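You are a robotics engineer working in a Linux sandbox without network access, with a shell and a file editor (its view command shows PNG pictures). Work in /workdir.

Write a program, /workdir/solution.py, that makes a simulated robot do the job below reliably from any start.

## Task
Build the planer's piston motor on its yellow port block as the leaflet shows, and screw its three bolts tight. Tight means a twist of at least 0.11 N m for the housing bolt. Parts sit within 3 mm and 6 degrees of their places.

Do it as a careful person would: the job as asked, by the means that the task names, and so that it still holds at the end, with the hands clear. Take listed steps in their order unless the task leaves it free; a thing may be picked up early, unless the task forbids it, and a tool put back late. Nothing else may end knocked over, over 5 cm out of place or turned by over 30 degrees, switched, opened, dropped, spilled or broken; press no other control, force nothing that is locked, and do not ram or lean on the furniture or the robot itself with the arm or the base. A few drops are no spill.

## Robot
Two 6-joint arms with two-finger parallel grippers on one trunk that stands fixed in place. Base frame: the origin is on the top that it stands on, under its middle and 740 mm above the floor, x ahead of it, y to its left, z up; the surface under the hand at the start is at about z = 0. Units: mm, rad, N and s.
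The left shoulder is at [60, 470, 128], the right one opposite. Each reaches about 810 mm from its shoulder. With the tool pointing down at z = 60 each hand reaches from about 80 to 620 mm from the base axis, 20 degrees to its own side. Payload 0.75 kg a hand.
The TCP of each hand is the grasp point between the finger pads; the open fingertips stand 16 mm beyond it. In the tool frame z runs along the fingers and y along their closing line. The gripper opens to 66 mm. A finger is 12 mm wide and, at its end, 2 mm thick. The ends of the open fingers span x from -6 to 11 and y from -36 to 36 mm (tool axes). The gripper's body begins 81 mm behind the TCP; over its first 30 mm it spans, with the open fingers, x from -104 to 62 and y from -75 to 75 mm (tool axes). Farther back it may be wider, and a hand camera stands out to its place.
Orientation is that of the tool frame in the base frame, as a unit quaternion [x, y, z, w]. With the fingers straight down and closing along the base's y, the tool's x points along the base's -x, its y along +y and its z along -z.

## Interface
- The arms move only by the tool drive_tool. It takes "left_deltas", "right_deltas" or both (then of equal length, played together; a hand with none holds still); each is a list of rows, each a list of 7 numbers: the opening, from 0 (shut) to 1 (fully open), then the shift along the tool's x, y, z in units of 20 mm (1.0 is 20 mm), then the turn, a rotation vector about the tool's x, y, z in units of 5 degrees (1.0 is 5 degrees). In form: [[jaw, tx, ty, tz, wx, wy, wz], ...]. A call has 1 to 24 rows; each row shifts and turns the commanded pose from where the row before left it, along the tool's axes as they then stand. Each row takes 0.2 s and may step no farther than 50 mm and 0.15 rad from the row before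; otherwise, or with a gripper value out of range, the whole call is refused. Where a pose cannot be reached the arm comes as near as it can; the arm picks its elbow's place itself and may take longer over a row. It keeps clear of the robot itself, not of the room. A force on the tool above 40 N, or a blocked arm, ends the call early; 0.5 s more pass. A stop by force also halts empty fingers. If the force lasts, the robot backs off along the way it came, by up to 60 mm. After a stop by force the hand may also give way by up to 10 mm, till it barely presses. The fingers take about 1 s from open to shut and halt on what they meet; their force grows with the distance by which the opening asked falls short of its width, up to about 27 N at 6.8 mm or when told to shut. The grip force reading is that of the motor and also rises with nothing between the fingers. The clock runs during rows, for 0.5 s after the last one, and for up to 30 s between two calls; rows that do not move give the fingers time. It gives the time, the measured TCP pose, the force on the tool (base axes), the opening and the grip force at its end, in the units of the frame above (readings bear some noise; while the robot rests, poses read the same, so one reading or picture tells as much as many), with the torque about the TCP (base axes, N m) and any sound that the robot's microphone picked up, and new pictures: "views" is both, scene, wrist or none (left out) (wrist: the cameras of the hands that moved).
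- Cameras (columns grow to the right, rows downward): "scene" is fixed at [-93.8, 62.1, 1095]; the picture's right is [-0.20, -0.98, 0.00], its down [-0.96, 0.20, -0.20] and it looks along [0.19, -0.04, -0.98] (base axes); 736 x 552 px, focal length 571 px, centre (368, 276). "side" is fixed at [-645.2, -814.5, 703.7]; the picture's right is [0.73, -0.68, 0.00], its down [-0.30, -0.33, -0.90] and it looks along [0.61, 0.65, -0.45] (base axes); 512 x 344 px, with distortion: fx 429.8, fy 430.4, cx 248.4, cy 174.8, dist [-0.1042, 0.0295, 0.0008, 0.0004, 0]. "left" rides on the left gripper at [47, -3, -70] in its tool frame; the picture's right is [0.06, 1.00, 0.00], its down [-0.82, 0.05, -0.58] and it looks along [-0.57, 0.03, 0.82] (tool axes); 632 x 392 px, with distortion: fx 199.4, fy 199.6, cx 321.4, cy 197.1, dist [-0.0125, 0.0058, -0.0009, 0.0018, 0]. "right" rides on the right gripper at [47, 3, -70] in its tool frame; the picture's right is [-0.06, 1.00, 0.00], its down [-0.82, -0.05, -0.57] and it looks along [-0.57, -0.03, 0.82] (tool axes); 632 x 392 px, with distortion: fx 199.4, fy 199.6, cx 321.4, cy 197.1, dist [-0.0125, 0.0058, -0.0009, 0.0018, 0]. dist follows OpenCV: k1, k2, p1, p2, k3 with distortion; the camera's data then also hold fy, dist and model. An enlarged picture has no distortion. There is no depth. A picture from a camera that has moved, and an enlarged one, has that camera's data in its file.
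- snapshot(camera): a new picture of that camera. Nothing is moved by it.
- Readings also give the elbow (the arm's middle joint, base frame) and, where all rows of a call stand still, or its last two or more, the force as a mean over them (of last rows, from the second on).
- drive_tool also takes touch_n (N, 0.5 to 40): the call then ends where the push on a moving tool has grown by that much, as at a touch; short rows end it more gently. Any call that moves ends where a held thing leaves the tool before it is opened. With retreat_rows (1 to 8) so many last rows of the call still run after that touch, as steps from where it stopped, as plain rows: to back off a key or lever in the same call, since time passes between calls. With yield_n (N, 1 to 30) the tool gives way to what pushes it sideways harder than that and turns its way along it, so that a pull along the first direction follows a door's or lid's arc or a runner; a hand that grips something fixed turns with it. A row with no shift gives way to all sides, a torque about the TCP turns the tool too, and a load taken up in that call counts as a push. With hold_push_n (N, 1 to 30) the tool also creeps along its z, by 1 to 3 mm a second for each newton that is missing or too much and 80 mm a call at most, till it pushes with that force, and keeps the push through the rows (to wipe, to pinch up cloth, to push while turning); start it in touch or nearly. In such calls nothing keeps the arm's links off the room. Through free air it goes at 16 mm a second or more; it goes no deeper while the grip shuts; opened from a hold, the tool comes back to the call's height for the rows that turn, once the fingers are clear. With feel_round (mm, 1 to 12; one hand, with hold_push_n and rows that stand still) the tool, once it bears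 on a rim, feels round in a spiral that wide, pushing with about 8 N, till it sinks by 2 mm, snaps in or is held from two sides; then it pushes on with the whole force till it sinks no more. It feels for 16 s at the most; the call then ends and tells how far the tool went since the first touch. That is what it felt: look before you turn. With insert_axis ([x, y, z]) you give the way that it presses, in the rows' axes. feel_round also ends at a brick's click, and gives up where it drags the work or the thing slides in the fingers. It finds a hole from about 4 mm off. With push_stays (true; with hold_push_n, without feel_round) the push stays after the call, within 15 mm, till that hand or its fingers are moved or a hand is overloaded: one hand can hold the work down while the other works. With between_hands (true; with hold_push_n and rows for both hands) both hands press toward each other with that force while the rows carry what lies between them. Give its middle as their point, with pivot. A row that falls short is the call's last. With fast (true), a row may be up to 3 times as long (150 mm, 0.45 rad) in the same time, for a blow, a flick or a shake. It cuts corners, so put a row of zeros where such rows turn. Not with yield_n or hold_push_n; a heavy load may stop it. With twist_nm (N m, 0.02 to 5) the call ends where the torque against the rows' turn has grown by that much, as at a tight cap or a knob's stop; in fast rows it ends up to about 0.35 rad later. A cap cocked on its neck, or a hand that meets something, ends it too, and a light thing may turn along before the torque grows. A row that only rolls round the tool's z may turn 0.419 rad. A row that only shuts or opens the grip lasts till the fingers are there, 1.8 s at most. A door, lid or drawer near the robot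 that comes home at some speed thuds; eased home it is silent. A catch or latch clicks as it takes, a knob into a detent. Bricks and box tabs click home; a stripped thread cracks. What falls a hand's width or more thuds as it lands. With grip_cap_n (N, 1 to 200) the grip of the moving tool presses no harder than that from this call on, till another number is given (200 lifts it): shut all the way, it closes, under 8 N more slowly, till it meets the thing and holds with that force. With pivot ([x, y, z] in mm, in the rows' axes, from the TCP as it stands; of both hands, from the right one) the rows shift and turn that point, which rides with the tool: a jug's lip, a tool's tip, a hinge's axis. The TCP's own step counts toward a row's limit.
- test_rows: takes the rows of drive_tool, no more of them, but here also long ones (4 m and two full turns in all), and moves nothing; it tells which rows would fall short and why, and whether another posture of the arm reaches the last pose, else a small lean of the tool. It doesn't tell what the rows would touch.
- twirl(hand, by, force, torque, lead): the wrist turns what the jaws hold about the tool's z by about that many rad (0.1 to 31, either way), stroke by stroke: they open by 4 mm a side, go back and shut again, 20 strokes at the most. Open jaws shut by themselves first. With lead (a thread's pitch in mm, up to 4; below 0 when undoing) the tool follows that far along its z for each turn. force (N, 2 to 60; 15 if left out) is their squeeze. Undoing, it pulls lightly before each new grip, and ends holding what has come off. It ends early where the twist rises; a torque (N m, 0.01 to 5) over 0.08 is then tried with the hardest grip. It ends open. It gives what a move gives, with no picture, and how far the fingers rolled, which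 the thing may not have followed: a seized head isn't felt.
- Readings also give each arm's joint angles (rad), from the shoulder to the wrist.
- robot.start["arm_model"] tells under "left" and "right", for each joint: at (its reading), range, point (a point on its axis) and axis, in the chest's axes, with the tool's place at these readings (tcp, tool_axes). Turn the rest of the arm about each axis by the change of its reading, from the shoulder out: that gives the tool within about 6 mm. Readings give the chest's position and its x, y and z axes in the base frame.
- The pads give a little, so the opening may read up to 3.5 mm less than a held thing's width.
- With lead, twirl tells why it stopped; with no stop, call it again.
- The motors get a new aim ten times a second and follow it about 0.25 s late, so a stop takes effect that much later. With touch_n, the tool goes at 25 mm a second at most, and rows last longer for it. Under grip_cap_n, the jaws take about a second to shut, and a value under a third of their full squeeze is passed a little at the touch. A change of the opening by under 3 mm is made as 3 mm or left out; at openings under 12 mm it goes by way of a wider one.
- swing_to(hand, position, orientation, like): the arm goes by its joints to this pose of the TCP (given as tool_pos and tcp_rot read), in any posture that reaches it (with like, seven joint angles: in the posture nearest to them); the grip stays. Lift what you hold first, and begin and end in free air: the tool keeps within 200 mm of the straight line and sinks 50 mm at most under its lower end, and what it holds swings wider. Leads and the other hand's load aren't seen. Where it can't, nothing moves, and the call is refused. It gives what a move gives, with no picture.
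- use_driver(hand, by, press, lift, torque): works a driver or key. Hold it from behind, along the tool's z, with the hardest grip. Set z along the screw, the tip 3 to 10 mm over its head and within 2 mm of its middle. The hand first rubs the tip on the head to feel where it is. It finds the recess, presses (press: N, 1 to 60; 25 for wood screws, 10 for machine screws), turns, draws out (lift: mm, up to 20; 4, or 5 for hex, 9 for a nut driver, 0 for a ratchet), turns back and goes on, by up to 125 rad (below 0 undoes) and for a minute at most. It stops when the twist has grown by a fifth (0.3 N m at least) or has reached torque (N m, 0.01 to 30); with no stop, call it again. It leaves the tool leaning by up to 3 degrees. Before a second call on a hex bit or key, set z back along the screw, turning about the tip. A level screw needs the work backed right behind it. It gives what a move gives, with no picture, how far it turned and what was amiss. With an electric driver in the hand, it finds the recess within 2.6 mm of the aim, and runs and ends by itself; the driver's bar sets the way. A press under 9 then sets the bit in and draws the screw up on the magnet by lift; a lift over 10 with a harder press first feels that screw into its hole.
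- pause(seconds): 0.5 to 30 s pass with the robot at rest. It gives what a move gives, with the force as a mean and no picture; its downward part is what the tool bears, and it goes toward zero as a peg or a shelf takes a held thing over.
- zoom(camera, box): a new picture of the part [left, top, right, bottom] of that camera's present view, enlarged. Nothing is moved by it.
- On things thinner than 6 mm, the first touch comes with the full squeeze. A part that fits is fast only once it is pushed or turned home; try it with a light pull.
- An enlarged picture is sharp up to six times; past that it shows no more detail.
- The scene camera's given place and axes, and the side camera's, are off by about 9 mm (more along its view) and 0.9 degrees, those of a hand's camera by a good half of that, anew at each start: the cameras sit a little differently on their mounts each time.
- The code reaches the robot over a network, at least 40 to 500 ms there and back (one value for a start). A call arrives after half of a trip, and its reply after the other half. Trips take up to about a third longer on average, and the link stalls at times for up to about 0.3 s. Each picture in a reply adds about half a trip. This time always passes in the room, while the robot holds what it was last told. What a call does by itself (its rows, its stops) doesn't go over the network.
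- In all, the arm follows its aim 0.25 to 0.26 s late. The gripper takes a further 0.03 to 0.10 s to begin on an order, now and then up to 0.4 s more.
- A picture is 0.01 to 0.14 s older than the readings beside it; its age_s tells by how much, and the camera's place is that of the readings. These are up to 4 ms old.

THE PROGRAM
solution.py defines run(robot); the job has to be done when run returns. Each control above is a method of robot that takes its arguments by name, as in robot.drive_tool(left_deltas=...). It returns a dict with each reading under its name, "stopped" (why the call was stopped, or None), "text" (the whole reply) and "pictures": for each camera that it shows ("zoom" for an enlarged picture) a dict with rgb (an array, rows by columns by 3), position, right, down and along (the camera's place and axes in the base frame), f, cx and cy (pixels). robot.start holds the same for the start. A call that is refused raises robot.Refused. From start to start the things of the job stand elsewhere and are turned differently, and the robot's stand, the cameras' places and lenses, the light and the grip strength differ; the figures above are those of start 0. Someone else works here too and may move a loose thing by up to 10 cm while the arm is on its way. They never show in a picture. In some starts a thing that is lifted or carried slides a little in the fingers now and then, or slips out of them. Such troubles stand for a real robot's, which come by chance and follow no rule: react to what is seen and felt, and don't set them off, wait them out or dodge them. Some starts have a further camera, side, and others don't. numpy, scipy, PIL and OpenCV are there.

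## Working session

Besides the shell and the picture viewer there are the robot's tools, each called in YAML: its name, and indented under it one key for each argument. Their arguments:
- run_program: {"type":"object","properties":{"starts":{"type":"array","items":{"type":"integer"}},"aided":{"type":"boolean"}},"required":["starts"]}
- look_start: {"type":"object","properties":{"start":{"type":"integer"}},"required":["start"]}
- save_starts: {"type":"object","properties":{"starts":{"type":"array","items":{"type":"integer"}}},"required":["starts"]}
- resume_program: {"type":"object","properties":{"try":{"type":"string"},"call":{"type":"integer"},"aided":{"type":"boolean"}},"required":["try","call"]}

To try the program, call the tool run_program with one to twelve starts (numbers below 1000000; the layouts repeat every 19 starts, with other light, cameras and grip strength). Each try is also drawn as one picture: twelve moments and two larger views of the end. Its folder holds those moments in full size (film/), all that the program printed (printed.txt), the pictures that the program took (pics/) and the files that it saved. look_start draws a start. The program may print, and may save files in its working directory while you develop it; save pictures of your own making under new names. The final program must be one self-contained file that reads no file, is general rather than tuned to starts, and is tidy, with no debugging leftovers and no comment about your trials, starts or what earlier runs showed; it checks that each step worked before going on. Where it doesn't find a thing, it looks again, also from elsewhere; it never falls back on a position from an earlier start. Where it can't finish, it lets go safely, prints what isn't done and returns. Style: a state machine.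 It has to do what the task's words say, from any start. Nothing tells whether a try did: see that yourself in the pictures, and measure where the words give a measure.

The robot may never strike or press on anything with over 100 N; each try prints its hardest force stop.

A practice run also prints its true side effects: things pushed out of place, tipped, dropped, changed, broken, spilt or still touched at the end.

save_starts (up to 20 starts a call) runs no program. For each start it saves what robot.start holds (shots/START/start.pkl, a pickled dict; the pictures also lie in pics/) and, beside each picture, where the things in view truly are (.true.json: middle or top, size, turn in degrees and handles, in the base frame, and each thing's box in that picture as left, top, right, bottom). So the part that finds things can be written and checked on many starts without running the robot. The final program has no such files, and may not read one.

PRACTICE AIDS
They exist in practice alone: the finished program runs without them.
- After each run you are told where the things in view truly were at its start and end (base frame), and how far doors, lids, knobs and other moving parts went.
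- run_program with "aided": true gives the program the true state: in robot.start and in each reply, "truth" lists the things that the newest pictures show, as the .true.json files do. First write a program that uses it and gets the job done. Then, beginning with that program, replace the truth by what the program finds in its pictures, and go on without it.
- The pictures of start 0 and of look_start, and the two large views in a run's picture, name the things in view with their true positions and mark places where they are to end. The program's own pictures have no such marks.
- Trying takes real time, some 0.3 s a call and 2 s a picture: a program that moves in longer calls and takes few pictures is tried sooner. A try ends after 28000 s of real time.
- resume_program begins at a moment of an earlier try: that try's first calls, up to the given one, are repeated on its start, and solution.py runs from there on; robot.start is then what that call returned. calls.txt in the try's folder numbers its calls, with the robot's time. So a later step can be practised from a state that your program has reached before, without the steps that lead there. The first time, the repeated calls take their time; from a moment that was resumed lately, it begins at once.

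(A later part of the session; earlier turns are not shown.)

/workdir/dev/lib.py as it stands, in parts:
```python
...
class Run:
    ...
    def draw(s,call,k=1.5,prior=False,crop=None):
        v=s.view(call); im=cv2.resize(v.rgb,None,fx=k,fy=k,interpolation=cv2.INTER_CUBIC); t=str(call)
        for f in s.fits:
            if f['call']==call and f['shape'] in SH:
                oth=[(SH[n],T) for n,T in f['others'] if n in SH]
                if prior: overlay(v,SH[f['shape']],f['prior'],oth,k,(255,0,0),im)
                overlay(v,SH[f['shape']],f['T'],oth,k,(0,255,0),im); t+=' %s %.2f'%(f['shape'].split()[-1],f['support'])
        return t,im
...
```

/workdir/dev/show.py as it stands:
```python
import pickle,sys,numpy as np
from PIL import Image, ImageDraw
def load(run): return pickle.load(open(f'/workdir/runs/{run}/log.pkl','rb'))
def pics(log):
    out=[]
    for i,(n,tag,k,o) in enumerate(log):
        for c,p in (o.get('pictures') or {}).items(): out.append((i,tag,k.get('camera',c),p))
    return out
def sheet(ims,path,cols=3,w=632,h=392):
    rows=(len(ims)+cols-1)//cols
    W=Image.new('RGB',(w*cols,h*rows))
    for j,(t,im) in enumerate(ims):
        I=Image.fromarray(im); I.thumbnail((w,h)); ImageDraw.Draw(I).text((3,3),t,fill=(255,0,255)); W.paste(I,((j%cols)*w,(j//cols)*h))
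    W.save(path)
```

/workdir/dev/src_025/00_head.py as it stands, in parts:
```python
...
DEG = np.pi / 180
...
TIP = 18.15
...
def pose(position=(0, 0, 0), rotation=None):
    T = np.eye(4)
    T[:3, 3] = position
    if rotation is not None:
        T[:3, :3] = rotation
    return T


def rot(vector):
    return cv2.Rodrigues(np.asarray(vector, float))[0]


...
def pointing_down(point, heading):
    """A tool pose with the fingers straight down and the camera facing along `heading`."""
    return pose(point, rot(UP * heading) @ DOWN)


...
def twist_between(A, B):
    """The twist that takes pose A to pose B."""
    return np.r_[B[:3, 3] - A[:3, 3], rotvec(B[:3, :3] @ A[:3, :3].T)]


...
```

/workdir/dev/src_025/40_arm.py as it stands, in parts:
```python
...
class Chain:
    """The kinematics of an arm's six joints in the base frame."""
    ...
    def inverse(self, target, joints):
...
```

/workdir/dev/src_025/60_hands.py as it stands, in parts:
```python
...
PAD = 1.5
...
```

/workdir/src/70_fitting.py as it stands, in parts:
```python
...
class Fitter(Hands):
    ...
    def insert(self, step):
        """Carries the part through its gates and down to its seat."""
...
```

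View /workdir/pics/c1.png

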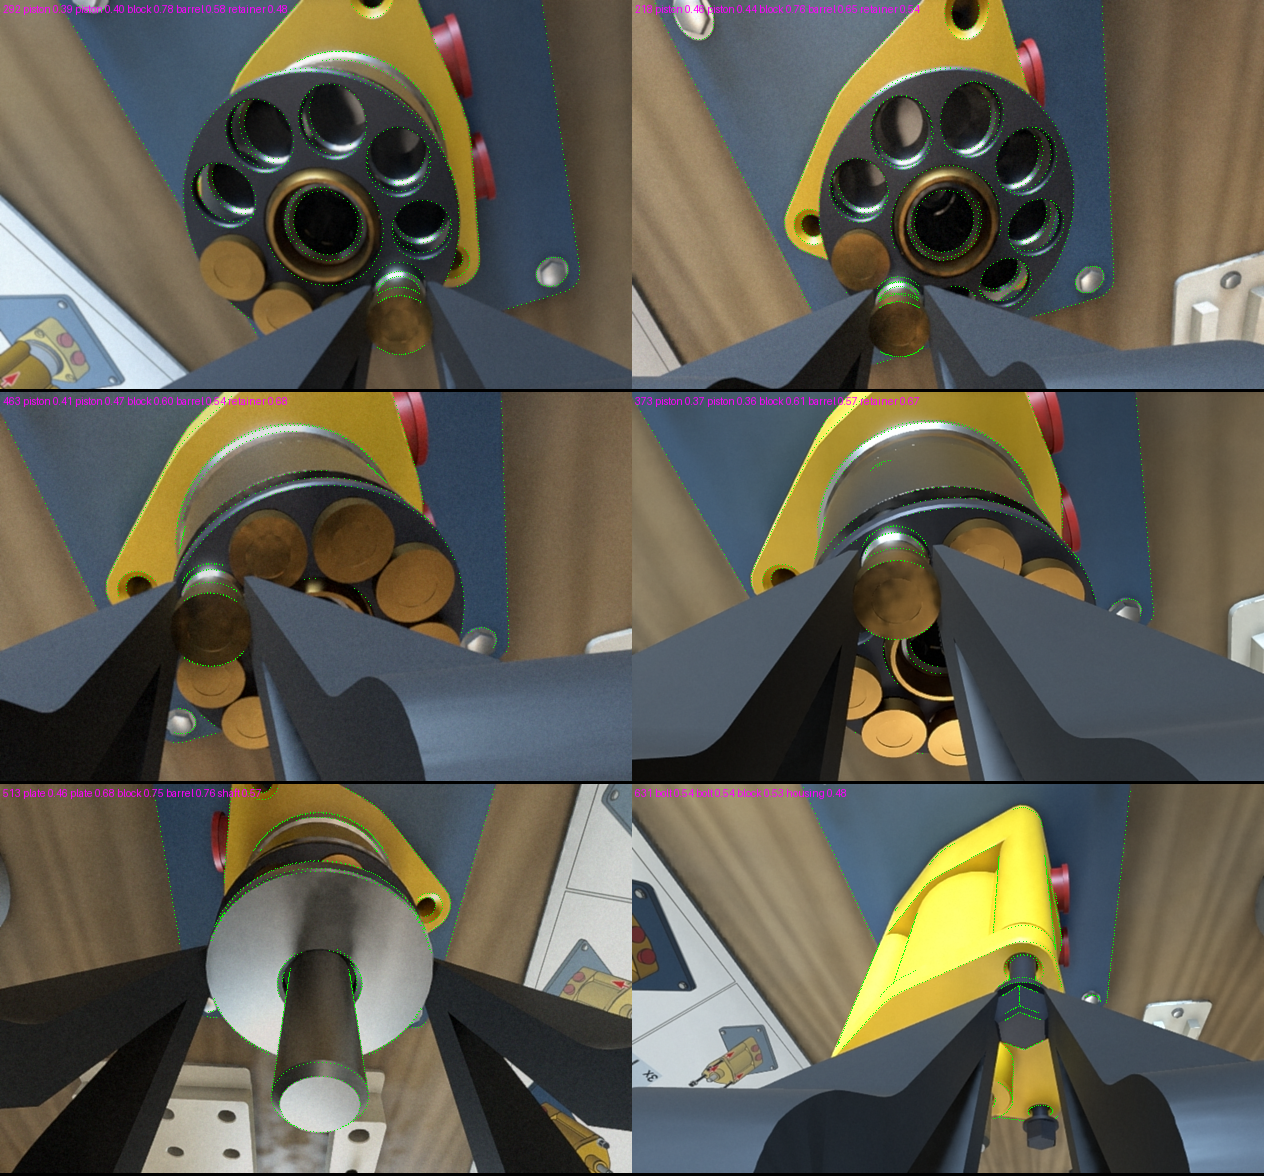

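```bash
cd /workdir && python3 - <<'E'
import sys; sys.path.insert(0,'/workdir/dev')
from lib import *
r=Run('026_start21')
sheet([r.draw(595,1.5,prior=True)],'/workdir/pics/c1.png',1,948,588)
# distribution of supports for block fits over the batch
import collections
for name in ['port block','motor housing','bolt stand','piston tray','cylinder barrel','piston retainer']:
    S=[]
    for s in (19,21,22,23,24,25,26,27):
        L,F=pickle.load(open('/workdir/runs/026_start%d/log.pkl'%s,'rb'))
        for f in F:
            if f['shape']==name and f['call']>11 and f['count']>0:
                d=twist_between(f['prior'],f['T']); S.append((f['support'],np.sqrt(d@np.linalg.solve(f['doubt'],d)),f['count'],s,f['call']))
    S=np.array(S); print(name,len(S),'support pct',np.percentile(S[:,0],[0,1,5,25,50]),'chi',np.percentile(S[:,1],[50,90,99,100]))
    print('   worst',[(int(a[3]),int(a[4]),round(a[0],2),round(a[1],1),int(a[2])) for a in S[np.argsort(S[:,0])[:7]]])
E
```

```text
port block 840 support pct [0.3  0.5  0.58 0.67 0.72] chi [0.76 1.43 4.   7.15]
   worst [(21, 595, np.float64(0.3), np.float64(4.1), 581), (23, 83, np.float64(0.46), np.float64(0.9), 331), (21, 604, np.float64(0.47), np.float64(2.3), 335), (21, 614, np.float64(0.47), np.float64(4.1), 304), (21, 92, np.float64(0.47), np.float64(0.9), 324), (23, 79, np.float64(0.48), np.float64(1.5), 425), (25, 86, np.float64(0.49), np.float64(1.0), 314)]
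motor housing 319 support pct [0.24 0.34 0.4  0.48 0.54] chi [1.02 2.56 4.03 7.89]
   worst [(21, 595, np.float64(0.24), np.float64(4.8), 815), (24, 814, np.float64(0.3), np.float64(1.7), 326), (21, 655, np.float64(0.33), np.float64(1.8), 345), (21, 652, np.float64(0.34), np.float64(2.6), 406), (21, 689, np.float64(0.37), np.float64(2.2), 401), (25, 718, np.float64(0.37), np.float64(3.6), 410), (27, 623, np.float64(0.38), np.float64(2.1), 412)]
bolt stand 51 support pct [0.58 0.6  0.63 0.71 0.79] chi [0.85 1.41 1.66 1.77]
   worst [(22, 27, np.float64(0.58), np.float64(1.5), 561), (21, 27, np.float64(0.62), np.float64(1.0), 555), (24, 27, np.float64(0.62), np.float64(0.9), 555), (22, 29, np.float64(0.64), np.float64(0.6), 404), (25, 27, np.float64(0.64), np.float64(1.0), 555), (23, 27, np.float64(0.65), np.float64(1.3), 560), (19, 27, np.float64(0.65), np.float64(1.1), 561)]
piston tray 88 support pct [0.5  0.54 0.56 0.61 0.66] chi [0.93 1.42 1.89 2.1 ]
   worst [(26, 209, np.float64(0.5), np.float64(1.3), 187), (24, 440, np.float64(0.54), np.float64(1.5), 289), (23, 249, np.float64(0.54), np.float64(1.1), 330), (22, 256, np.float64(0.55), np.float64(1.2), 338), (24, 409, np.float64(0.56), np.float64(1.2), 210), (19, 241, np.float64(0.57), np.float64(0.9), 336), (21, 242, np.float64(0.57), np.float64(1.4), 338)]
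cylinder barrel 546 support pct [0.39 0.46 0.51 0.58 0.65] chi [0.54 1.11 2.11 4.79]
   worst [(19, 463, np.float64(0.39), np.float64(0.5), 66), (25, 456, np.float64(0.39), np.float64(0.3), 68), (19, 466, np.float64(0.4), np.float64(0.9), 76), (24, 509, np.float64(0.4), np.float64(0.9), 61), (19, 457, np.float64(0.45), np.float64(0.9), 87), (25, 393, np.float64(0.45), np.float64(0.6), 194), (25, 217, np.float64(0.46), np.float64(0.6), 264)]
piston retainer 462 support pct [0.45 0.48 0.5  0.54 0.57] chi [0.84 2.11 4.12 4.81]
   worst [(27, 132, np.float64(0.45), np.float64(0.6), 767), (27, 132, np.float64(0.45), np.float64(0.2), 767), (24, 144, np.float64(0.47), np.float64(0.7), 809), (24, 144, np.float64(0.48), np.float64(0.3), 809), (25, 130, np.float64(0.48), np.float64(0.3), 806), (25, 130, np.float64(0.48), np.float64(0.2), 809), (22, 292, np.float64(0.48), np.float64(0.7), 554)]
```

View /workdir/pics/c1.png

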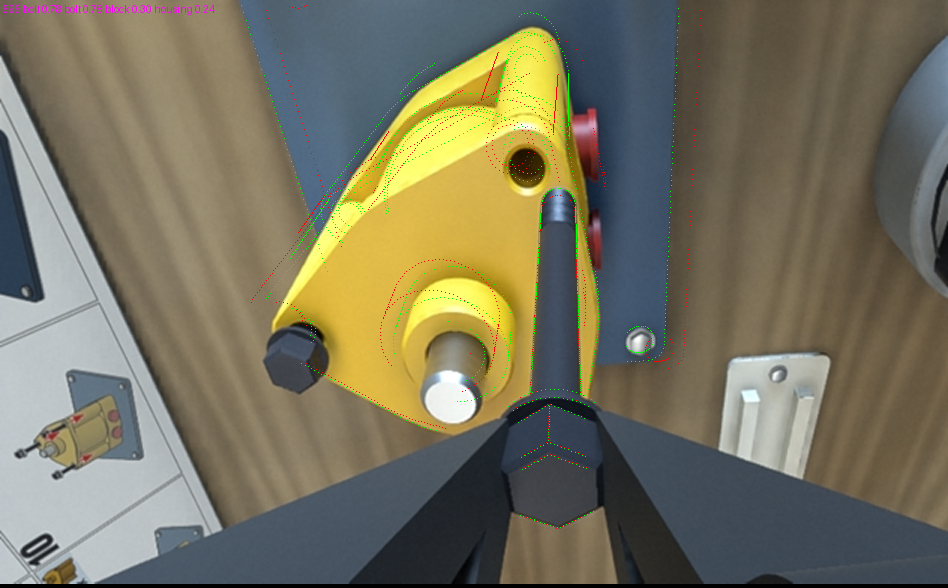

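```bash
cd /workdir && for s in 19 21 22 23 24 25 26 27; do echo "== $s"; grep "truth" runs/026_start$s/notes.txt | grep "cylinder barrel" | grep -v "\[2[01][09].0, -\?[01].0, \(8\|9\|1\)" | sed 's/ *truth cylinder barrel//' | grep "24.0\]\|77.0\]" | tr '\n' ' ' | cut -c1-700; echo; grep "truth" runs/026_start$s/notes.txt | grep "guide.*, 7.0\]\|housing .*49.0\]\|retainer.*15.0\]\|thrust.* 16.0\]\|valve.*16.0\]" | sed 's/ *truth//' | tr '\n' ' ' | cut -c1-900; echo; done; awk -F'[][]' '$2>=150 && $2<=212' runs/026_start26/notes.txt | grep "truth motor piston\|STATE\|TROUBLE" | cut -c1-120
```

```text
== 19
[1] [[175.0, 179.0, 24.0], -86.0, 0] [87] [[210.0, 0.0, 77.0], -90.0, 0] 

[1] valve plate [[75.0, 145.0, 16.0], -70.0, 0] [1] ball guide [[295.0, 129.0, 7.0], -108.0, 0] [1] piston retainer [[75.0, 235.0, 15.0], -90.0, 0] [1] thrust plate [[75.0, 325.0, 16.0], -90.0, 0] [1] motor housing [[210.0, 320.0, 49.0], -80.0, 0] [103] ball guide [[296.0, 129.0, 7.0], -108.0, 0] [524] motor housing [[220.0, -3.0, 149.0], -89.0, 0] 

== 21
[1] [[161.0, 146.0, 24.0], -96.0, 0] [76] [[162.0, 147.0, 24.0], -96.0, 0] [91] [[210.0, 0.0, 77.0], -89.0, 1] [94] [[210.0, 0.0, 77.0], -89.0, 0] [445] [[210.0, 0.0, 77.0], -86.0, 0] 

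[1] valve plate [[75.0, 145.0, 16.0], -70.0, 0] [1] ball guide [[236.0, 163.0, 7.0], -112.0, 0] [1] piston retainer [[75.0, 235.0, 15.0], -90.0, 0] [1] thrust plate [[75.0, 325.0, 16.0], -90.0, 0] [1] motor housing [[286.0, 265.0, 49.0], -102.0, 0] [462] thrust plate [[76.0, 325.0, 16.0], -90.0, 0] 

== 22
[1] [[174.0, 146.0, 24.0], -76.0, 0] [93] [[210.0, 0.0, 77.0], -89.0, 0] 

[1] valve plate [[75.0, 145.0, 16.0], -70.0, 0] [1] ball guide [[307.0, 158.0, 7.0], -117.0, 0] [1] piston retainer [[75.0, 235.0, 15.0], -90.0, 0] [1] thrust plate [[75.0, 325.0, 16.0], -90.0, 0] [1] motor housing [[290.0, 276.0, 49.0], -80.0, 0] [139] piston retainer [[209.0, -2.0, 115.0], -89.0, 1] 

== 23
[1] [[165.0, 177.0, 24.0], -84.0, 0] [85] [[210.0, 0.0, 77.0], -89.0, 0] 

[1] valve plate [[75.0, 145.0, 16.0], -70.0, 0] [1] ball guide [[237.0, 138.0, 7.0], -82.0, 0] [1] piston retainer [[75.0, 235.0, 15.0], -90.0, 0] [1] thrust plate [[75.0, 325.0, 16.0], -90.0, 0] [1] motor housing [[255.0, 313.0, 49.0], -98.0, 0] [129] piston retainer [[210.0, 0.0, 115.0], -89.0, 0] 

== 24
[1] [[192.0, 155.0, 24.0], -79.0, 0] [76] [[192.0, 154.0, 24.0], -79.0, 0] [91] [[210.0, -1.0, 77.0], -89.0, 1] [94] [[210.0, 0.0, 77.0], -89.0, 0] [217] [[210.0, 0.0, 77.0], -90.0, 0] 

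[1] valve plate [[75.0, 145.0, 16.0], -70.0, 0] [1] ball guide [[280.0, 202.0, 7.0], -82.0, 0] [1] piston retainer [[75.0, 235.0, 15.0], -90.0, 0] [1] thrust plate [[75.0, 325.0, 16.0], -90.0, 0] [1] motor housing [[301.0, 310.0, 49.0], -55.0, 0] 

== 25
[1] [[185.0, 140.0, 24.0], -82.0, 0] [88] [[210.0, 0.0, 77.0], -88.0, 0] 

[1] valve plate [[75.0, 145.0, 16.0], -70.0, 0] [1] ball guide [[183.0, 206.0, 7.0], -90.0, 0] [1] piston retainer [[75.0, 235.0, 15.0], -90.0, 0] [1] thrust plate [[75.0, 325.0, 16.0], -90.0, 0] [1] motor housing [[276.0, 256.0, 49.0], -86.0, 0] [49] valve plate [[75.0, 144.0, 16.0], -70.0, 0] [491] thrust plate [[76.0, 325.0, 16.0], -90.0, 0] [544] motor housing [[277.0, 256.0, 49.0], -86.0, 0] 

== 26
[1] [[194.0, 166.0, 24.0], -78.0, 0] [93] [[210.0, -1.0, 77.0], -90.0, 1] [96] [[210.0, 0.0, 77.0], -90.0, 0] 

[1] valve plate [[75.0, 145.0, 16.0], -70.0, 0] [1] ball guide [[263.0, 166.0, 7.0], -84.0, 0] [1] piston retainer [[75.0, 235.0, 15.0], -90.0, 0] [1] thrust plate [[75.0, 325.0, 16.0], -90.0, 0] [1] motor housing [[314.0, 314.0, 49.0], -95.0, 0] [129] piston retainer [[76.0, 235.0, 15.0], -90.0, 0] 

== 27
[1] [[199.0, 162.0, 24.0], -87.0, 0] [82] [[210.0, 0.0, 77.0], -90.0, 0] [233] [[210.0, 0.0, 77.0], -91.0, 0] 

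[1] valve plate [[75.0, 145.0, 16.0], -70.0, 0] [1] ball guide [[266.0, 154.0, 7.0], -113.0, 0] [1] piston retainer [[75.0, 239.0, 15.0], -89.0, 0] [1] thrust plate [[75.0, 325.0, 16.0], -90.0, 0] [1] motor housing [[295.0, 296.0, 49.0], -66.0, 0] [98] ball guide [[266.0, 153.0, 7.0], -113.0, 0] [122] piston retainer [[75.0, 239.0, 15.0], -88.0, 0] [469] thrust plate [[74.0, 325.0, 16.0], -90.0, 0] 

[156]      truth motor piston [[59.0, -261.0, 29.0], -90.0, 1]
[158]      truth motor piston [[58.0, -261.0, 29.0], -93.0, 0]
[158] TROUBLE fetch piston 15 Trouble('stopped in row 7 (right hand): the held thing left the tool; the commanded pose i
[158] STATE recover piston 15 t=292
[161] STATE find piston 15 t=296
[162] STATE fetch piston 15 t=296
[171]      truth motor piston [[58.0, -261.0, 29.0], -93.0, 1]
[173]      truth motor piston [[59.0, -259.0, 69.0], -93.0, 1]
[173] STATE fit piston 15 t=310
[174]      truth motor piston [[238.0, -2.0, 148.0], -91.0, 0]
[177]      truth motor piston [[232.0, 1.0, 134.0], -91.0, 0]
[178]      truth motor piston [[232.0, 2.0, 134.0], -91.0, 0]
[179]      truth motor piston [[232.0, 0.0, 134.0], -91.0, 0]
[181]      truth motor piston [[232.0, 1.0, 124.0], -92.0, 0]
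[182]      truth motor piston [[232.0, 1.0, 122.0], -92.0, 0]
[184]      truth motor piston [[232.0, 0.0, 122.0], -92.0, 0]
[186]      truth motor piston [[232.0, 0.0, 108.0], -92.0, 0]
[187]      truth motor piston [[231.0, -1.0, 91.0], -92.0, 0]
[188]      truth motor piston [[231.0, -1.0, 92.0], -92.0, 0]
[190]      truth motor piston [[231.0, 0.0, 85.0], -93.0, 0]
[191] STATE check piston 15 t=339
[192] STATE fetch piston 14 t=339
[203]      truth motor piston [[17.0, -215.0, 27.0], -101.0, 178]
[203] TROUBLE fetch piston 14 Trouble('stopped in row 10 (right hand): the held thing left the tool; the commanded pose 
[203] STATE recover piston 14 t=356
[204]      truth motor piston [[-18.0, -231.0, 7.0], -64.0, 89]
[206] STATE find piston 14 t=360
[207] STATE fetch piston 14 t=360
[211] TROUBLE fetch piston 14 Trouble('the piston is not where it was')
[211] STATE recover piston 14 t=365
```

```bash
cd /workdir && cat > dev/k1.py <<'E'
from lib import *
st=pickle.load(open('/workdir/shots/1/start.pkl','rb'))
m=st['arm_model']['right']; print(np.array(m['range'])); print(np.array(m['axis'])); print(np.array(m['point'])); print(m['at'],m['tcp'])
ch=Chain(st,'right'); q0=np.array([1.2,0.2,1.5,0,1.3,0])
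def G(lean): return pose(rotation=rot([0,-lean,0]))@pose((-PAD,0,-TIP))
for z in (115,225):
  for lean in (57,90):
    print('place z',z,'lean',lean)
    for h in range(-180,180,30):
        T=pointing_down((210,0,z),h*DEG)
        try:
            q=ch.inverse(T@G(0),q0)
            for l in np.linspace(0,lean,12): q=ch.inverse(T@G(l*DEG),q)
            print('  h',h,q)
        except Trouble: print('  h',h,'--',int(l))
for p in ((-18,-231,4),(105,-215,22),(250,-300,4)):
    print('pick',p)
    for h in range(-180,180,45):
        T=pointing_down(p,h*DEG)
        try:
            q=ch.inverse(T@G(0),q0)
            for l in np.linspace(0,-33,8): q=ch.inverse(T@G(l*DEG),q)
            print('  h',h,q)
        except Trouble: print('  h',h,'--',int(l))
E
python3 dev/k1.py
```

```text
[[-3.05  3.05]
 [-1.82  1.22]
 [ 0.    0.  ]
 [ 0.03  3.11]
 [-3.05  3.05]
 [-1.83  2.2 ]
 [-3.05  3.05]]
[[ 0.    0.    1.  ]
 [-0.2   0.98  0.  ]
 [ 0.    0.    0.  ]
 [-0.2   0.98  0.  ]
 [ 0.97  0.2   0.15]
 [-0.2   0.98 -0.  ]
 [-0.01 -0.   -1.  ]]
[[  60.  -470.   -48. ]
 [  60.  -470.     0. ]
 [  60.  -470.     0. ]
 [  41.8 -473.8  305.3]
 [ 235.4 -433.7  335.8]
 [ 332.2 -413.7  351. ]
 [ 331.2 -414.1  246.2]]
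[0.20385, -0.25674, 0.0, 1.67482, -0.00122, 1.73311, 0.20089] [330.4, -414.4, 151.2]
place z 115 lean 57
  h -180 [ 0.96  0.93  0.72  0.87  2.02 -2.01]
  h -150 -- 31
  h -120 -- 25
  h -90 -- 25
  h -60 -- 36
  h -30 [ 1.58  0.85  0.88 -0.87  1.92  2.02]
  h 0 [ 1.64  0.51  1.49 -1.02  1.39  1.97]
  h 30 [ 1.59  0.25  1.92 -1.28  0.87  1.91]
  h 60 [ 1.38  0.08  2.16 -1.81  0.29  2.01]
  h 90 [ 1.09  0.1   2.14  1.65  0.4  -1.94]
  h 120 [ 0.91  0.29  1.86  1.22  0.97 -1.92]
  h 150 [ 0.89  0.56  1.4   0.98  1.48 -1.98]
place z 115 lean 90
  h -180 [ 0.91  1.22  0.54  1.42  2.22 -1.81]
  h -150 -- 32
  h -120 -- 24
  h -90 -- 24
  h -60 -- 40
  h -30 [ 1.64  1.11  0.78 -1.37  2.13  1.94]
  h 0 [ 1.71  0.74  1.54 -1.48  1.68  2.28]
  h 30 [ 1.68  0.49  2.05 -1.92  1.34  2.58]
  h 60 [ 1.43  0.35  2.36 -2.73  1.17  2.97]
  h 90 [ 1.03  0.37  2.33  2.56  1.19 -2.9 ]
  h 120 [ 0.83  0.53  1.97  1.82  1.39 -2.52]
  h 150 [ 0.82  0.79  1.42  1.43  1.75 -2.23]
place z 225 lean 57
  h -180 -- 31
  h -150 -- 10
  h -120 -- 10
  h -90 -- 10
  h -60 -- 15
  h -30 [ 1.58  0.89  0.44 -1.04  2.15  1.65]
  h 0 [ 1.64  0.41  1.28 -0.99  1.56  1.71]
  h 30 [ 1.59  0.1   1.73 -1.05  1.01  1.52]
  h 60 [ 1.38 -0.09  1.96 -0.76  0.41  0.9 ]
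  h 90 [ 1.09 -0.07  1.94  0.9   0.52 -1.11]
  h 120 [ 0.91  0.15  1.66  1.04  1.12 -1.57]
  h 150 [ 0.89  0.47  1.18  0.98  1.66 -1.72]
place z 225 lean 90
  h -180 -- 32
  h -150 -- 16
  h -120 -- 8
  h -90 -- 8
  h -60 -- 16
  h -30 [ 1.64  0.97  0.68 -1.52  2.16  1.66]
  h 0 [ 1.71  0.53  1.48 -1.51  1.7   2.02]
  h 30 [ 1.68  0.22  2.   -1.83  1.24  2.26]
  h 60 [ 1.43  0.01  2.3  -2.61  0.81  2.75]
  h 90 [ 1.03  0.03  2.27  2.41  0.87 -2.62]
  h 120 [ 0.83  0.27  1.92  1.75  1.33 -2.21]
  h 150 [ 0.82  0.6   1.37  1.48  1.78 -1.98]
pick (-18, -231, 4)
  h -180 [ 2.26  0.18  2.24 -0.48  1.16 -0.59]
  h -135 [ 2.38 -0.03  2.55 -0.83  0.83 -0.91]
  h -90 [ 2.15 -0.29  2.83 -1.24  0.32 -1.42]
  h -45 [ 1.52 -0.25  2.79  1.17  0.45  1.27]
  h 0 [1.4  0.02 2.49 0.75 0.91 0.84]
  h 45 [1.55 0.22 2.19 0.42 1.21 0.52]
  h 90 [1.78 0.32 2.02 0.12 1.37 0.16]
  h 135 [ 2.04  0.31  2.04 -0.18  1.35 -0.23]
pick (105, -215, 22)
  h -180 [ 1.86  0.02  2.39 -0.66  1.02 -0.85]
  h -135 [ 1.8  -0.26  2.7  -0.97  0.6  -1.33]
  h -90 [ 1.25 -0.38  2.8   0.8   0.24  2.08]
  h -45 [ 0.92 -0.13  2.57  0.84  0.81  1.08]
  h 0 [1.   0.12 2.25 0.52 1.17 0.69]
  h 45 [1.21 0.27 2.02 0.23 1.39 0.32]
  h 90 [ 1.45  0.31  1.96 -0.07  1.45 -0.09]
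  h 135 [ 1.69  0.22  2.1  -0.36  1.31 -0.49]
pick (250, -300, 4)
  h -180 [ 1.18 -0.15  2.69 -1.03  0.63 -1.09]
  h -135 [ 0.68 -0.32  2.85  1.    0.07  2.06]
  h -90 [ 0.26 -0.11  2.65  0.97  0.69  1.03]
  h -45 [0.3  0.13 2.33 0.58 1.06 0.7 ]
  h 0 [0.5  0.29 2.07 0.27 1.31 0.36]
  h 45 [ 0.75  0.34  1.98 -0.02  1.39 -0.03]
  h 90 [ 0.99  0.27  2.1  -0.32  1.28 -0.41]
  h 135 [ 1.18  0.1   2.37 -0.63  1.02 -0.74]
```

```bash
cd /workdir && ls && ls dev runs && cat build.sh && wc -l src/* && cat src/00_head.py src/10_shapes.py src/15_parts.py
```

```text
__pycache__
build.sh
dev
pics
runs
shots
solution.py
src
start0
dev:
012_start0.pkl
012_start3.pkl
a1.py
a2.py
a3.py
a4.py
a5.py
a6.py
a7.py
a8.py
a9.py
b1.py
b2.py
b3.py
b4.py
b5.py
b6.py
b7.py
b8.py
base0.py
c1.py
c10.py
c2.py
c3.py
c4.py
c5.py
c6.py
c7.py
c8.py
c9.py
d1.py
d2.py
d3.py
d4.py
d5.py
e1.py
e10.py
e11.py
e12.py
e13.py
e14.py
e15.py
e2.py
e3.py
e4.py
e5.py
e6.py
e7.py
e8.py
e9.py
harness.py
helpers.py
k1.py
kin.py
lib.py
plot.py
roll.py
scene0.npz
setup5.py
show.py
src_022
src_025
sum.py
tri.pkl
xn.pkl
yaws.py

runs:
001_start0
003_start0
004_start0
004_start1
004_start2
005_start0
005_start1
005_start2
006_start0
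006_start1
006_start10
006_start15
006_start18
006_start5
006_start6
007_start0
007_start1
008_start0
008_start1
008_start2
008_start3
008_start4
009_start0
010_start0
011_start0
011_start1
012_start0
012_start3
013_start0
013_start1
013_start2
013_start3
013_start4
014_start1
014_start2
015_start1
015_start2
016_start1
017_start1
018_start1
018_start2
019_start1
020_start1
021_start1
022_start1
023_start1
024_start1
025_start1
025_start12
025_start13
026_start19
026_start21
026_start22
026_start23
026_start24
026_start25
026_start26
026_start27
#!/bin/bash
# usage: build.sh final | build.sh [experiment.py ...]
cd /workdir
if [ "$1" = final ]; then cat src/*.py > solution.py; else cat src/*.py dev/harness.py "$@" > solution.py; fi
python3 -m py_compile solution.py && wc -l solution.py
  100 src/00_head.py
  133 src/10_shapes.py
   57 src/15_parts.py
  194 src/20_vision.py
   33 src/25_fingers.py
   90 src/30_estimate.py
  239 src/40_arm.py
  138 src/50_sight.py
  144 src/60_hands.py
  131 src/70_fitting.py
  221 src/80_job.py
 1480 total
"""Builds the piston motor on its port block and tightens the three housing bolts.

Every part is found and followed by fitting a model of its edges to the pictures. The hands are
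steered joint by joint, with the joints' friction allowed for, until the held part is seen to stand
over its place. Units: mm, rad and N; poses are 4 x 4 matrices.
"""
import cv2
import numpy as np
from scipy.spatial.transform import Rotation

DEG = np.pi / 180
UP = np.array([0.0, 0.0, 1.0])
DOWN = np.diag([-1.0, 1.0, -1.0])
OPENING = 66.0
TIP = 18.15


class Trouble(Exception):
    """A step did not go as it should."""


# ---------------------------------------------------------------------------------------- poses

def pose(position=(0, 0, 0), rotation=None):
    T = np.eye(4)
    T[:3, 3] = position
    if rotation is not None:
        T[:3, :3] = rotation
    return T


def rot(vector):
    return cv2.Rodrigues(np.asarray(vector, float))[0]


def rotvec(R):
    return Rotation.from_matrix(R).as_rotvec()


def upright(x=0.0, y=0.0, z=0.0, yaw=0.0):
    return pose((x, y, z), rot(UP * yaw))


def pointing_down(point, heading):
    """A tool pose with the fingers straight down and the camera facing along `heading`."""
    return pose(point, rot(UP * heading) @ DOWN)


def raised(T, height):
    return pose(UP * height) @ T


def inv(T):
    return pose(-T[:3, :3].T @ T[:3, 3], T[:3, :3].T)


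def apply(T, points):
    return np.asarray(points, float) @ T[:3, :3].T + T[:3, 3]


def moved(T, twist):
    """T shifted by twist[:3] and turned about its own origin by twist[3:], both in outer axes."""
    return pose(T[:3, 3] + twist[:3], rot(twist[3:]) @ T[:3, :3])


def twist_between(A, B):
    """The twist that takes pose A to pose B."""
    return np.r_[B[:3, 3] - A[:3, 3], rotvec(B[:3, :3] @ A[:3, :3].T)]


def spread(T, sigmas):
    """The covariance, in outer axes, of a twist with these spreads along and about T's own axes."""
    axes = np.kron(np.eye(2), T[:3, :3])
    return axes @ np.diag(np.square(sigmas)) @ axes.T


def carried(lever):
    """The matrix that refers a twist to a point `lever` away from its origin."""
    matrix = np.eye(6)
    matrix[:3, 3:] = np.cross(np.eye(3), lever).T
    return matrix


def yaw_of(T):
    return np.arctan2(T[1, 0] - T[0, 1], T[0, 0] + T[1, 1])


def tilt_of(T):
    return np.arccos(np.clip(T[2, 2], -1, 1))


def wrap(angle, period=2 * np.pi):
    return (angle + period / 2) % period - period / 2


def ring(radius, count, phase=0.0):
    angles = phase + 2 * np.pi * np.arange(count) / count
    return np.c_[radius * np.cos(angles), radius * np.sin(angles)]


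# --------------------------------------------------------------------------------------- shapes

def outline(discs, grow, spacing=1.0):
    """Evenly spaced points and outward normals on the convex hull of discs (x, y, radius)."""
    normals = ring(1.0, 720, 0.001)
    owner = np.argmax(normals @ discs[:, :2].T + discs[:, 2], axis=1)
    rim = discs[owner, :2] + normals * (discs[owner, 2:] + grow)
    rim, normals = np.r_[rim, rim[:1]], np.r_[normals, normals[:1]]
    along = np.r_[0, np.cumsum(np.linalg.norm(np.diff(rim, axis=0), axis=1))]
    count = max(12, int(along[-1] / spacing))
    stations = (np.arange(count) + 0.5) * along[-1] / count
    both = np.array([np.interp(stations, along, column) for column in np.c_[rim, normals].T]).T
    return both[:, :2], both[:, 2:]


def radii_between(profile, z0, z1):
    """The radii of a profile [(radius, z), ...] at the two ends of a slab, or None outside it."""
    for (ra, za), (rb, zb) in zip(profile, profile[1:]):
        if za <= z0 and z1 <= zb and zb > za:
            return [ra + (rb - ra) * (z - za) / (zb - za) for z in (z0, z1)]
    return None


class Solid:
    """An upright solid with round holes.

    Its cross-section is the convex hull of `discs`, grown by the radius that `profile` gives for
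    each height. `holes` is a list of (centres, profile). Profiles run from the bottom up; a third
    entry False in a profile's point marks an edge that is too faint to be looked for.
    """

    def __init__(self, profile, holes=(), discs=((0, 0, 0),), spacing=1.0):
        self.discs = np.array(discs, float)
        self.profile = [point[:2] for point in profile]
        self.rims = [(self.discs, point[0], point[1], 1) for point in profile if point[2:] != (False,)]
        bores = []
        for centres, bore in holes:
            centres = np.array(centres, float).reshape(-1, 2)
            bores.append((centres, [point[:2] for point in bore]))
            self.rims += [(np.array([[x, y, 0]]), point[0], point[1], -1)
                          for point in bore if point[2:] != (False,) for x, y in centres]
        self.spacing, self.top = spacing, self.profile[-1][1]
        self.faces = ring(1.0, 48)
        self.support = (self.faces @ self.discs[:, :2].T + self.discs[:, 2]).max(axis=1)
        levels = sorted({z for _, z in self.profile} | {z for _, bore in bores for _, z in bore})
        self.slabs = []
        for z0, z1 in zip(levels, levels[1:]):
            outer = radii_between(self.profile, z0, z1)
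            inner = [(centres, radii_between(bore, z0, z1)) for centres, bore in bores]
            if outer is not None:
                self.slabs.append((z0, z1, outer, [hole for hole in inner if hole[1] is not None]))

    def edges(self):
        """Points on the solid's rims, with the rims' directions there."""
        points, tangents = [np.zeros((0, 3))], [np.zeros((0, 3))]
        for discs, grow, z, _ in self.rims:
            rim, normals = outline(discs, grow, self.spacing)
            points.append(np.c_[rim, np.full(len(rim), z)])
            tangents.append(np.c_[-normals[:, 1], normals[:, 0], np.zeros(len(rim))])
        return np.vstack(points), np.vstack(tangents)

    def limbs(self, eye):
        """Points on the lines where a round solid's sides turn away from the eye."""
        points, tangents = [np.zeros((0, 3))], [np.zeros((0, 3))]
        centre = self.discs[0, :2]
        offset = eye[:2] - centre
        reach, bearing = np.hypot(*offset), np.arctan2(offset[1], offset[0])
        for (ra, za), (rb, zb) in zip(self.profile, self.profile[1:]):
            if len(self.discs) == 1 and ra == rb and zb - za > 2.5 and reach > 1.2 * ra:
                heights = np.arange(za + 0.5, zb - 0.4, self.spacing)
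                for angle in bearing + np.arccos(ra / reach) * np.array([-1, 1]):
                    points.append(np.c_[np.tile(centre + ring(ra, 1, angle)[0], (len(heights), 1)), heights])
                    tangents.append(np.tile(UP, (len(heights), 1)))
        return np.vstack(points), np.vstack(tangents)

    def gaps(self, points):
        """How far points lie outside the solid's widest outline."""
        return (points[:, :2] @ self.faces.T - self.support).max(axis=1) - max(radius for radius, _ in self.profile)

    def hides(self, points, eye, slack):
        """Which points the solid hides from the eye; it counts as thinner all round by `slack`."""
        hidden = np.zeros(len(points), bool)
        rays = eye - points
        rise = np.where(np.abs(rays[:, 2]) < 1e-6, 1e-6, rays[:, 2])
        for z0, z1, outer, holes in self.slabs:
            t = np.clip((np.array([[z0 + 0.02], [z1 - 0.02]]) - points[:, 2]) / rise, 0, 1)
            index = np.flatnonzero((t[0] != t[1]) & ~hidden)
            ends = points[index] + t[:, index, None] * rays[index]
            share = (ends[..., 2] - z0) / (z1 - z0)
            crossed = self._crosses(ends[..., :2], outer[0] + (outer[1] - outer[0]) * share - slack)
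            for centres, (ra, rb) in holes:
                gaps = np.linalg.norm(ends[:, :, None, :2] - centres, axis=3)
                crossed &= ~(gaps < (ra + (rb - ra) * share + slack)[..., None]).all(axis=0).any(axis=1)
            hidden[index[crossed]] = True
        return hidden

    def _crosses(self, ends, radii):
        if len(self.discs) == 1:
            a, step = ends[0] - self.discs[0, :2], ends[1] - ends[0]
            s = np.clip(-(a * step).sum(axis=1) / ((step ** 2).sum(axis=1) + 1e-9), 0, 1)
            return np.any([np.linalg.norm(a + u[:, None] * step, axis=1) < radii[0] + u * (radii[1] - radii[0])
                           for u in (s, 0 * s, 0 * s + 1)], axis=0)
        a, b = ends @ self.faces.T - self.support - radii[..., None]
        s = a / np.where(a == b, 1e-9, a - b)
        enter = np.where(a > 0, np.where(b > 0, 2, s), 0).max(axis=1)
        leave = np.where((b > 0) & (a <= 0), s, 1).min(axis=1)
        return enter < leave


class Shape:
    """A rigid thing made of solids. It looks the same after a turn by `period` about its z.

    `lines` lists further edges, each as a row of points.
    """

    def __init__(self, name, solids, period=0.0, lines=()):
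        self.name, self.solids, self.period = name, solids, period
        edges = [solid.edges() for solid in solids]
        for line in lines:
            steps = np.gradient(line, axis=0)
            edges.append((line, steps / np.linalg.norm(steps, axis=1, keepdims=True)))
        self.points, self.tangents = map(np.vstack, zip(*edges))
        self.height = max(solid.top for solid in solids)
        self.radius = np.hypot(*self.points[:, :2].T).max()

    def contours(self, eye):
        parts = [(self.points, self.tangents)] + [solid.limbs(eye) for solid in self.solids]
        return map(np.vstack, zip(*parts))

    def hides(self, points, eye, slack):
        return np.any([solid.hides(points, eye, slack) for solid in self.solids], axis=0)


AXIS = (0, 0)
LUGS = ring(47, 3)
BORES = ring(21.5, 9)
FLANGE = [(x, y, 10) for x, y in LUGS] + [(0, 0, 40)]
WASHERS = [(x, y) for x in (-63, 63) for y in (-73, 73)]
PINS = [(-24, 0), (24, 0)]
BLOCK = Shape("port block", [
    Solid([(0, 0), (0, 10)], discs=[(x, y, 8) for x in (-67, 67) for y in (-77, 77)], spacing=2),
    *[Solid([(6.85, 10, False), (6.85, 11.3)], discs=[(x, y, 0)]) for x, y in WASHERS],
    Solid([(0, 10), (0, 44)], [(LUGS, [(4.1, 20, False), (4.1, 41.8), (6.4, 44)])], FLANGE),
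    Solid([(32, 44), (32, 46.8), (30.8, 48)]),
    Solid([(10, 48), (10, 57.5), (8.5, 59)], [(AXIS, [(5.4, 48, False), (5.4, 57.5), (6.85, 59)])]),
    *[Solid([(2, 48), (2, 51, False), (0.5, 53, False)], discs=[(x, y, 0)], spacing=0.7) for x, y in PINS],
], 2 * np.pi)
VALVE = Shape("valve plate", [Solid([(29.5, 0), (29.5, 4.65, False), (29.15, 5)], [
    (AXIS, [(10.35, 0), (10.35, 3.8), (11.55, 5)]), (PINS, [(2.65, 0), (2.65, 3.8), (3.85, 5)])])], np.pi,
    [np.c_[ring(radius, 136, phase)[:35], np.full(35, 5)] for radius in (19, 23.9) for phase in (45 * DEG, 225 * DEG)])
BARREL = Shape("cylinder barrel", [
    Solid([(30, 0), (30, 39.8, False), (29.8, 40)], [(BORES, [(6.2, 5, False), (6.2, 39.2), (7, 40)])]),
    Solid([(10, 40), (10, 47.1), (9.1, 48)], [(AXIS, [(7.3, 40, False), (7.3, 47), (8.3, 48)])])], 40 * DEG)
GUIDE = Shape("ball guide", [Solid([(14.5, 0), (14.5, 7.6), (14.1, 8), (12.55, 8), (12.3, 11, False), (11.2, 14)],
                                   [(AXIS, [(11.3, 0, False), (10.35, 1), (10.35, 14)])], spacing=0.6)])
RETAINER = Shape("piston retainer", [Solid([(30, 0), (30, 3.65, False), (29.65, 4)], [
    (AXIS, [(13, 0), (13, 4)]), (BORES, [(6.57, 0), (6.57, 4)])])], 40 * DEG)
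PISTON = Shape("piston", [Solid([(6, 0), (6, 34.6), (5.2, 35.4), (5.2, 36.3, False), (5.9, 39, False),
                                 (5.9, 45, False), (7, 45), (7, 49)], spacing=0.5)])
SHAFT = Shape("drive shaft", [Solid([(5, 0), (5, 15, False), (5.8, 15, False), (5.8, 22, False), (7.2, 24, False),
                                     (7.2, 46.5, False), (9.5, 46.5), (9.5, 60), (8, 61.5), (8, 105.5), (6.5, 107)],
                                    spacing=0.6)], 40 * DEG)
THRUST = Shape("thrust plate", [Solid([(29.5, 0), (29.5, 4.65, False), (29.15, 5)],
                                      [(AXIS, [(9.95, 0), (9.95, 3.8), (11.15, 5)])])])
HOUSING = Shape("motor housing", [
    Solid([(36.4, 0), (36.4, 72, False)]),
    *[Solid([(10, 0), (10, 72, False)], discs=[(x, y, 0)]) for x, y in LUGS],
    Solid([(0, 72), (0, 79.8, False), (-0.2, 80)], [(LUGS, [(4.5, 72, False), (4.5, 78.8), (5.8, 80)])], FLANGE),
    Solid([(15.1, 80), (15.1, 98)], [(AXIS, [(8.8, 80, False), (8.8, 98)])])], 120 * DEG)
HEXAGON = np.c_[ring(1, 6, 30 * DEG), np.zeros(6)]
BOLT = Shape("housing bolt", [
    Solid([(2.8, 0, False), (3.9, 2.7), (3.9, 88.5, False), (8.5, 88.5), (8.5, 90.5)], spacing=0.6),
    Solid([(0, 90.5), (0, 98.7)], discs=7.5 * HEXAGON, spacing=0.5),
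    Solid([(0, 98.7, False), (0, 100)], discs=6.55 * HEXAGON, spacing=0.5),
], 60 * DEG, [np.linspace(corner + 91 * UP, corner + 98.3 * UP, 14) for corner in 7.5 * HEXAGON])

TRAY_HOLES = [(x, y) for x in (-46, 0, 46) for y in (-46, 0, 46)]
TRAY = Shape("piston tray", [
    Solid([(0, 0, False), (0, 4)], discs=[(x, y, 5) for x in (-58, 58) for y in (-78, 78)], spacing=2),
    Solid([(0, 4, False), (0, 18.3)], [(TRAY_HOLES, [(7.4, 4, False), (7.4, 18.3)])],
          [(x, y, 4) for x in (-59, 59) for y in (-59, 59)], spacing=1.5)], np.pi)
SHAFT_HOLE = (0, 69)
BOLT_HOLES = [(0, 23), (0, -23), (0, -69)]
STAND = Shape("bolt stand", [
    Solid([(0, 0, False), (0, 4)], discs=[(x, y, 5) for x in (-13, 13) for y in (-100, 100)], spacing=1.5),
    Solid([(0, 4, False), (0, 34)], [(SHAFT_HOLE, [(8.2, 4, False), (8.2, 34)]), (BOLT_HOLES, [(5.1, 4, False), (5.1, 34)])],
          [(x, y, 4) for x in (-14, 14) for y in (-81, 81)], spacing=1.5)], 2 * np.pi)
RAIL_TOP = 13.0
DISCS = {BARREL: 40, RETAINER: 4, VALVE: 5, THRUST: 5}
WEIGHTS = {BARREL: 3.5, HOUSING: 3.0, SHAFT: 1.3, VALVE: 0.9, THRUST: 0.9}
```

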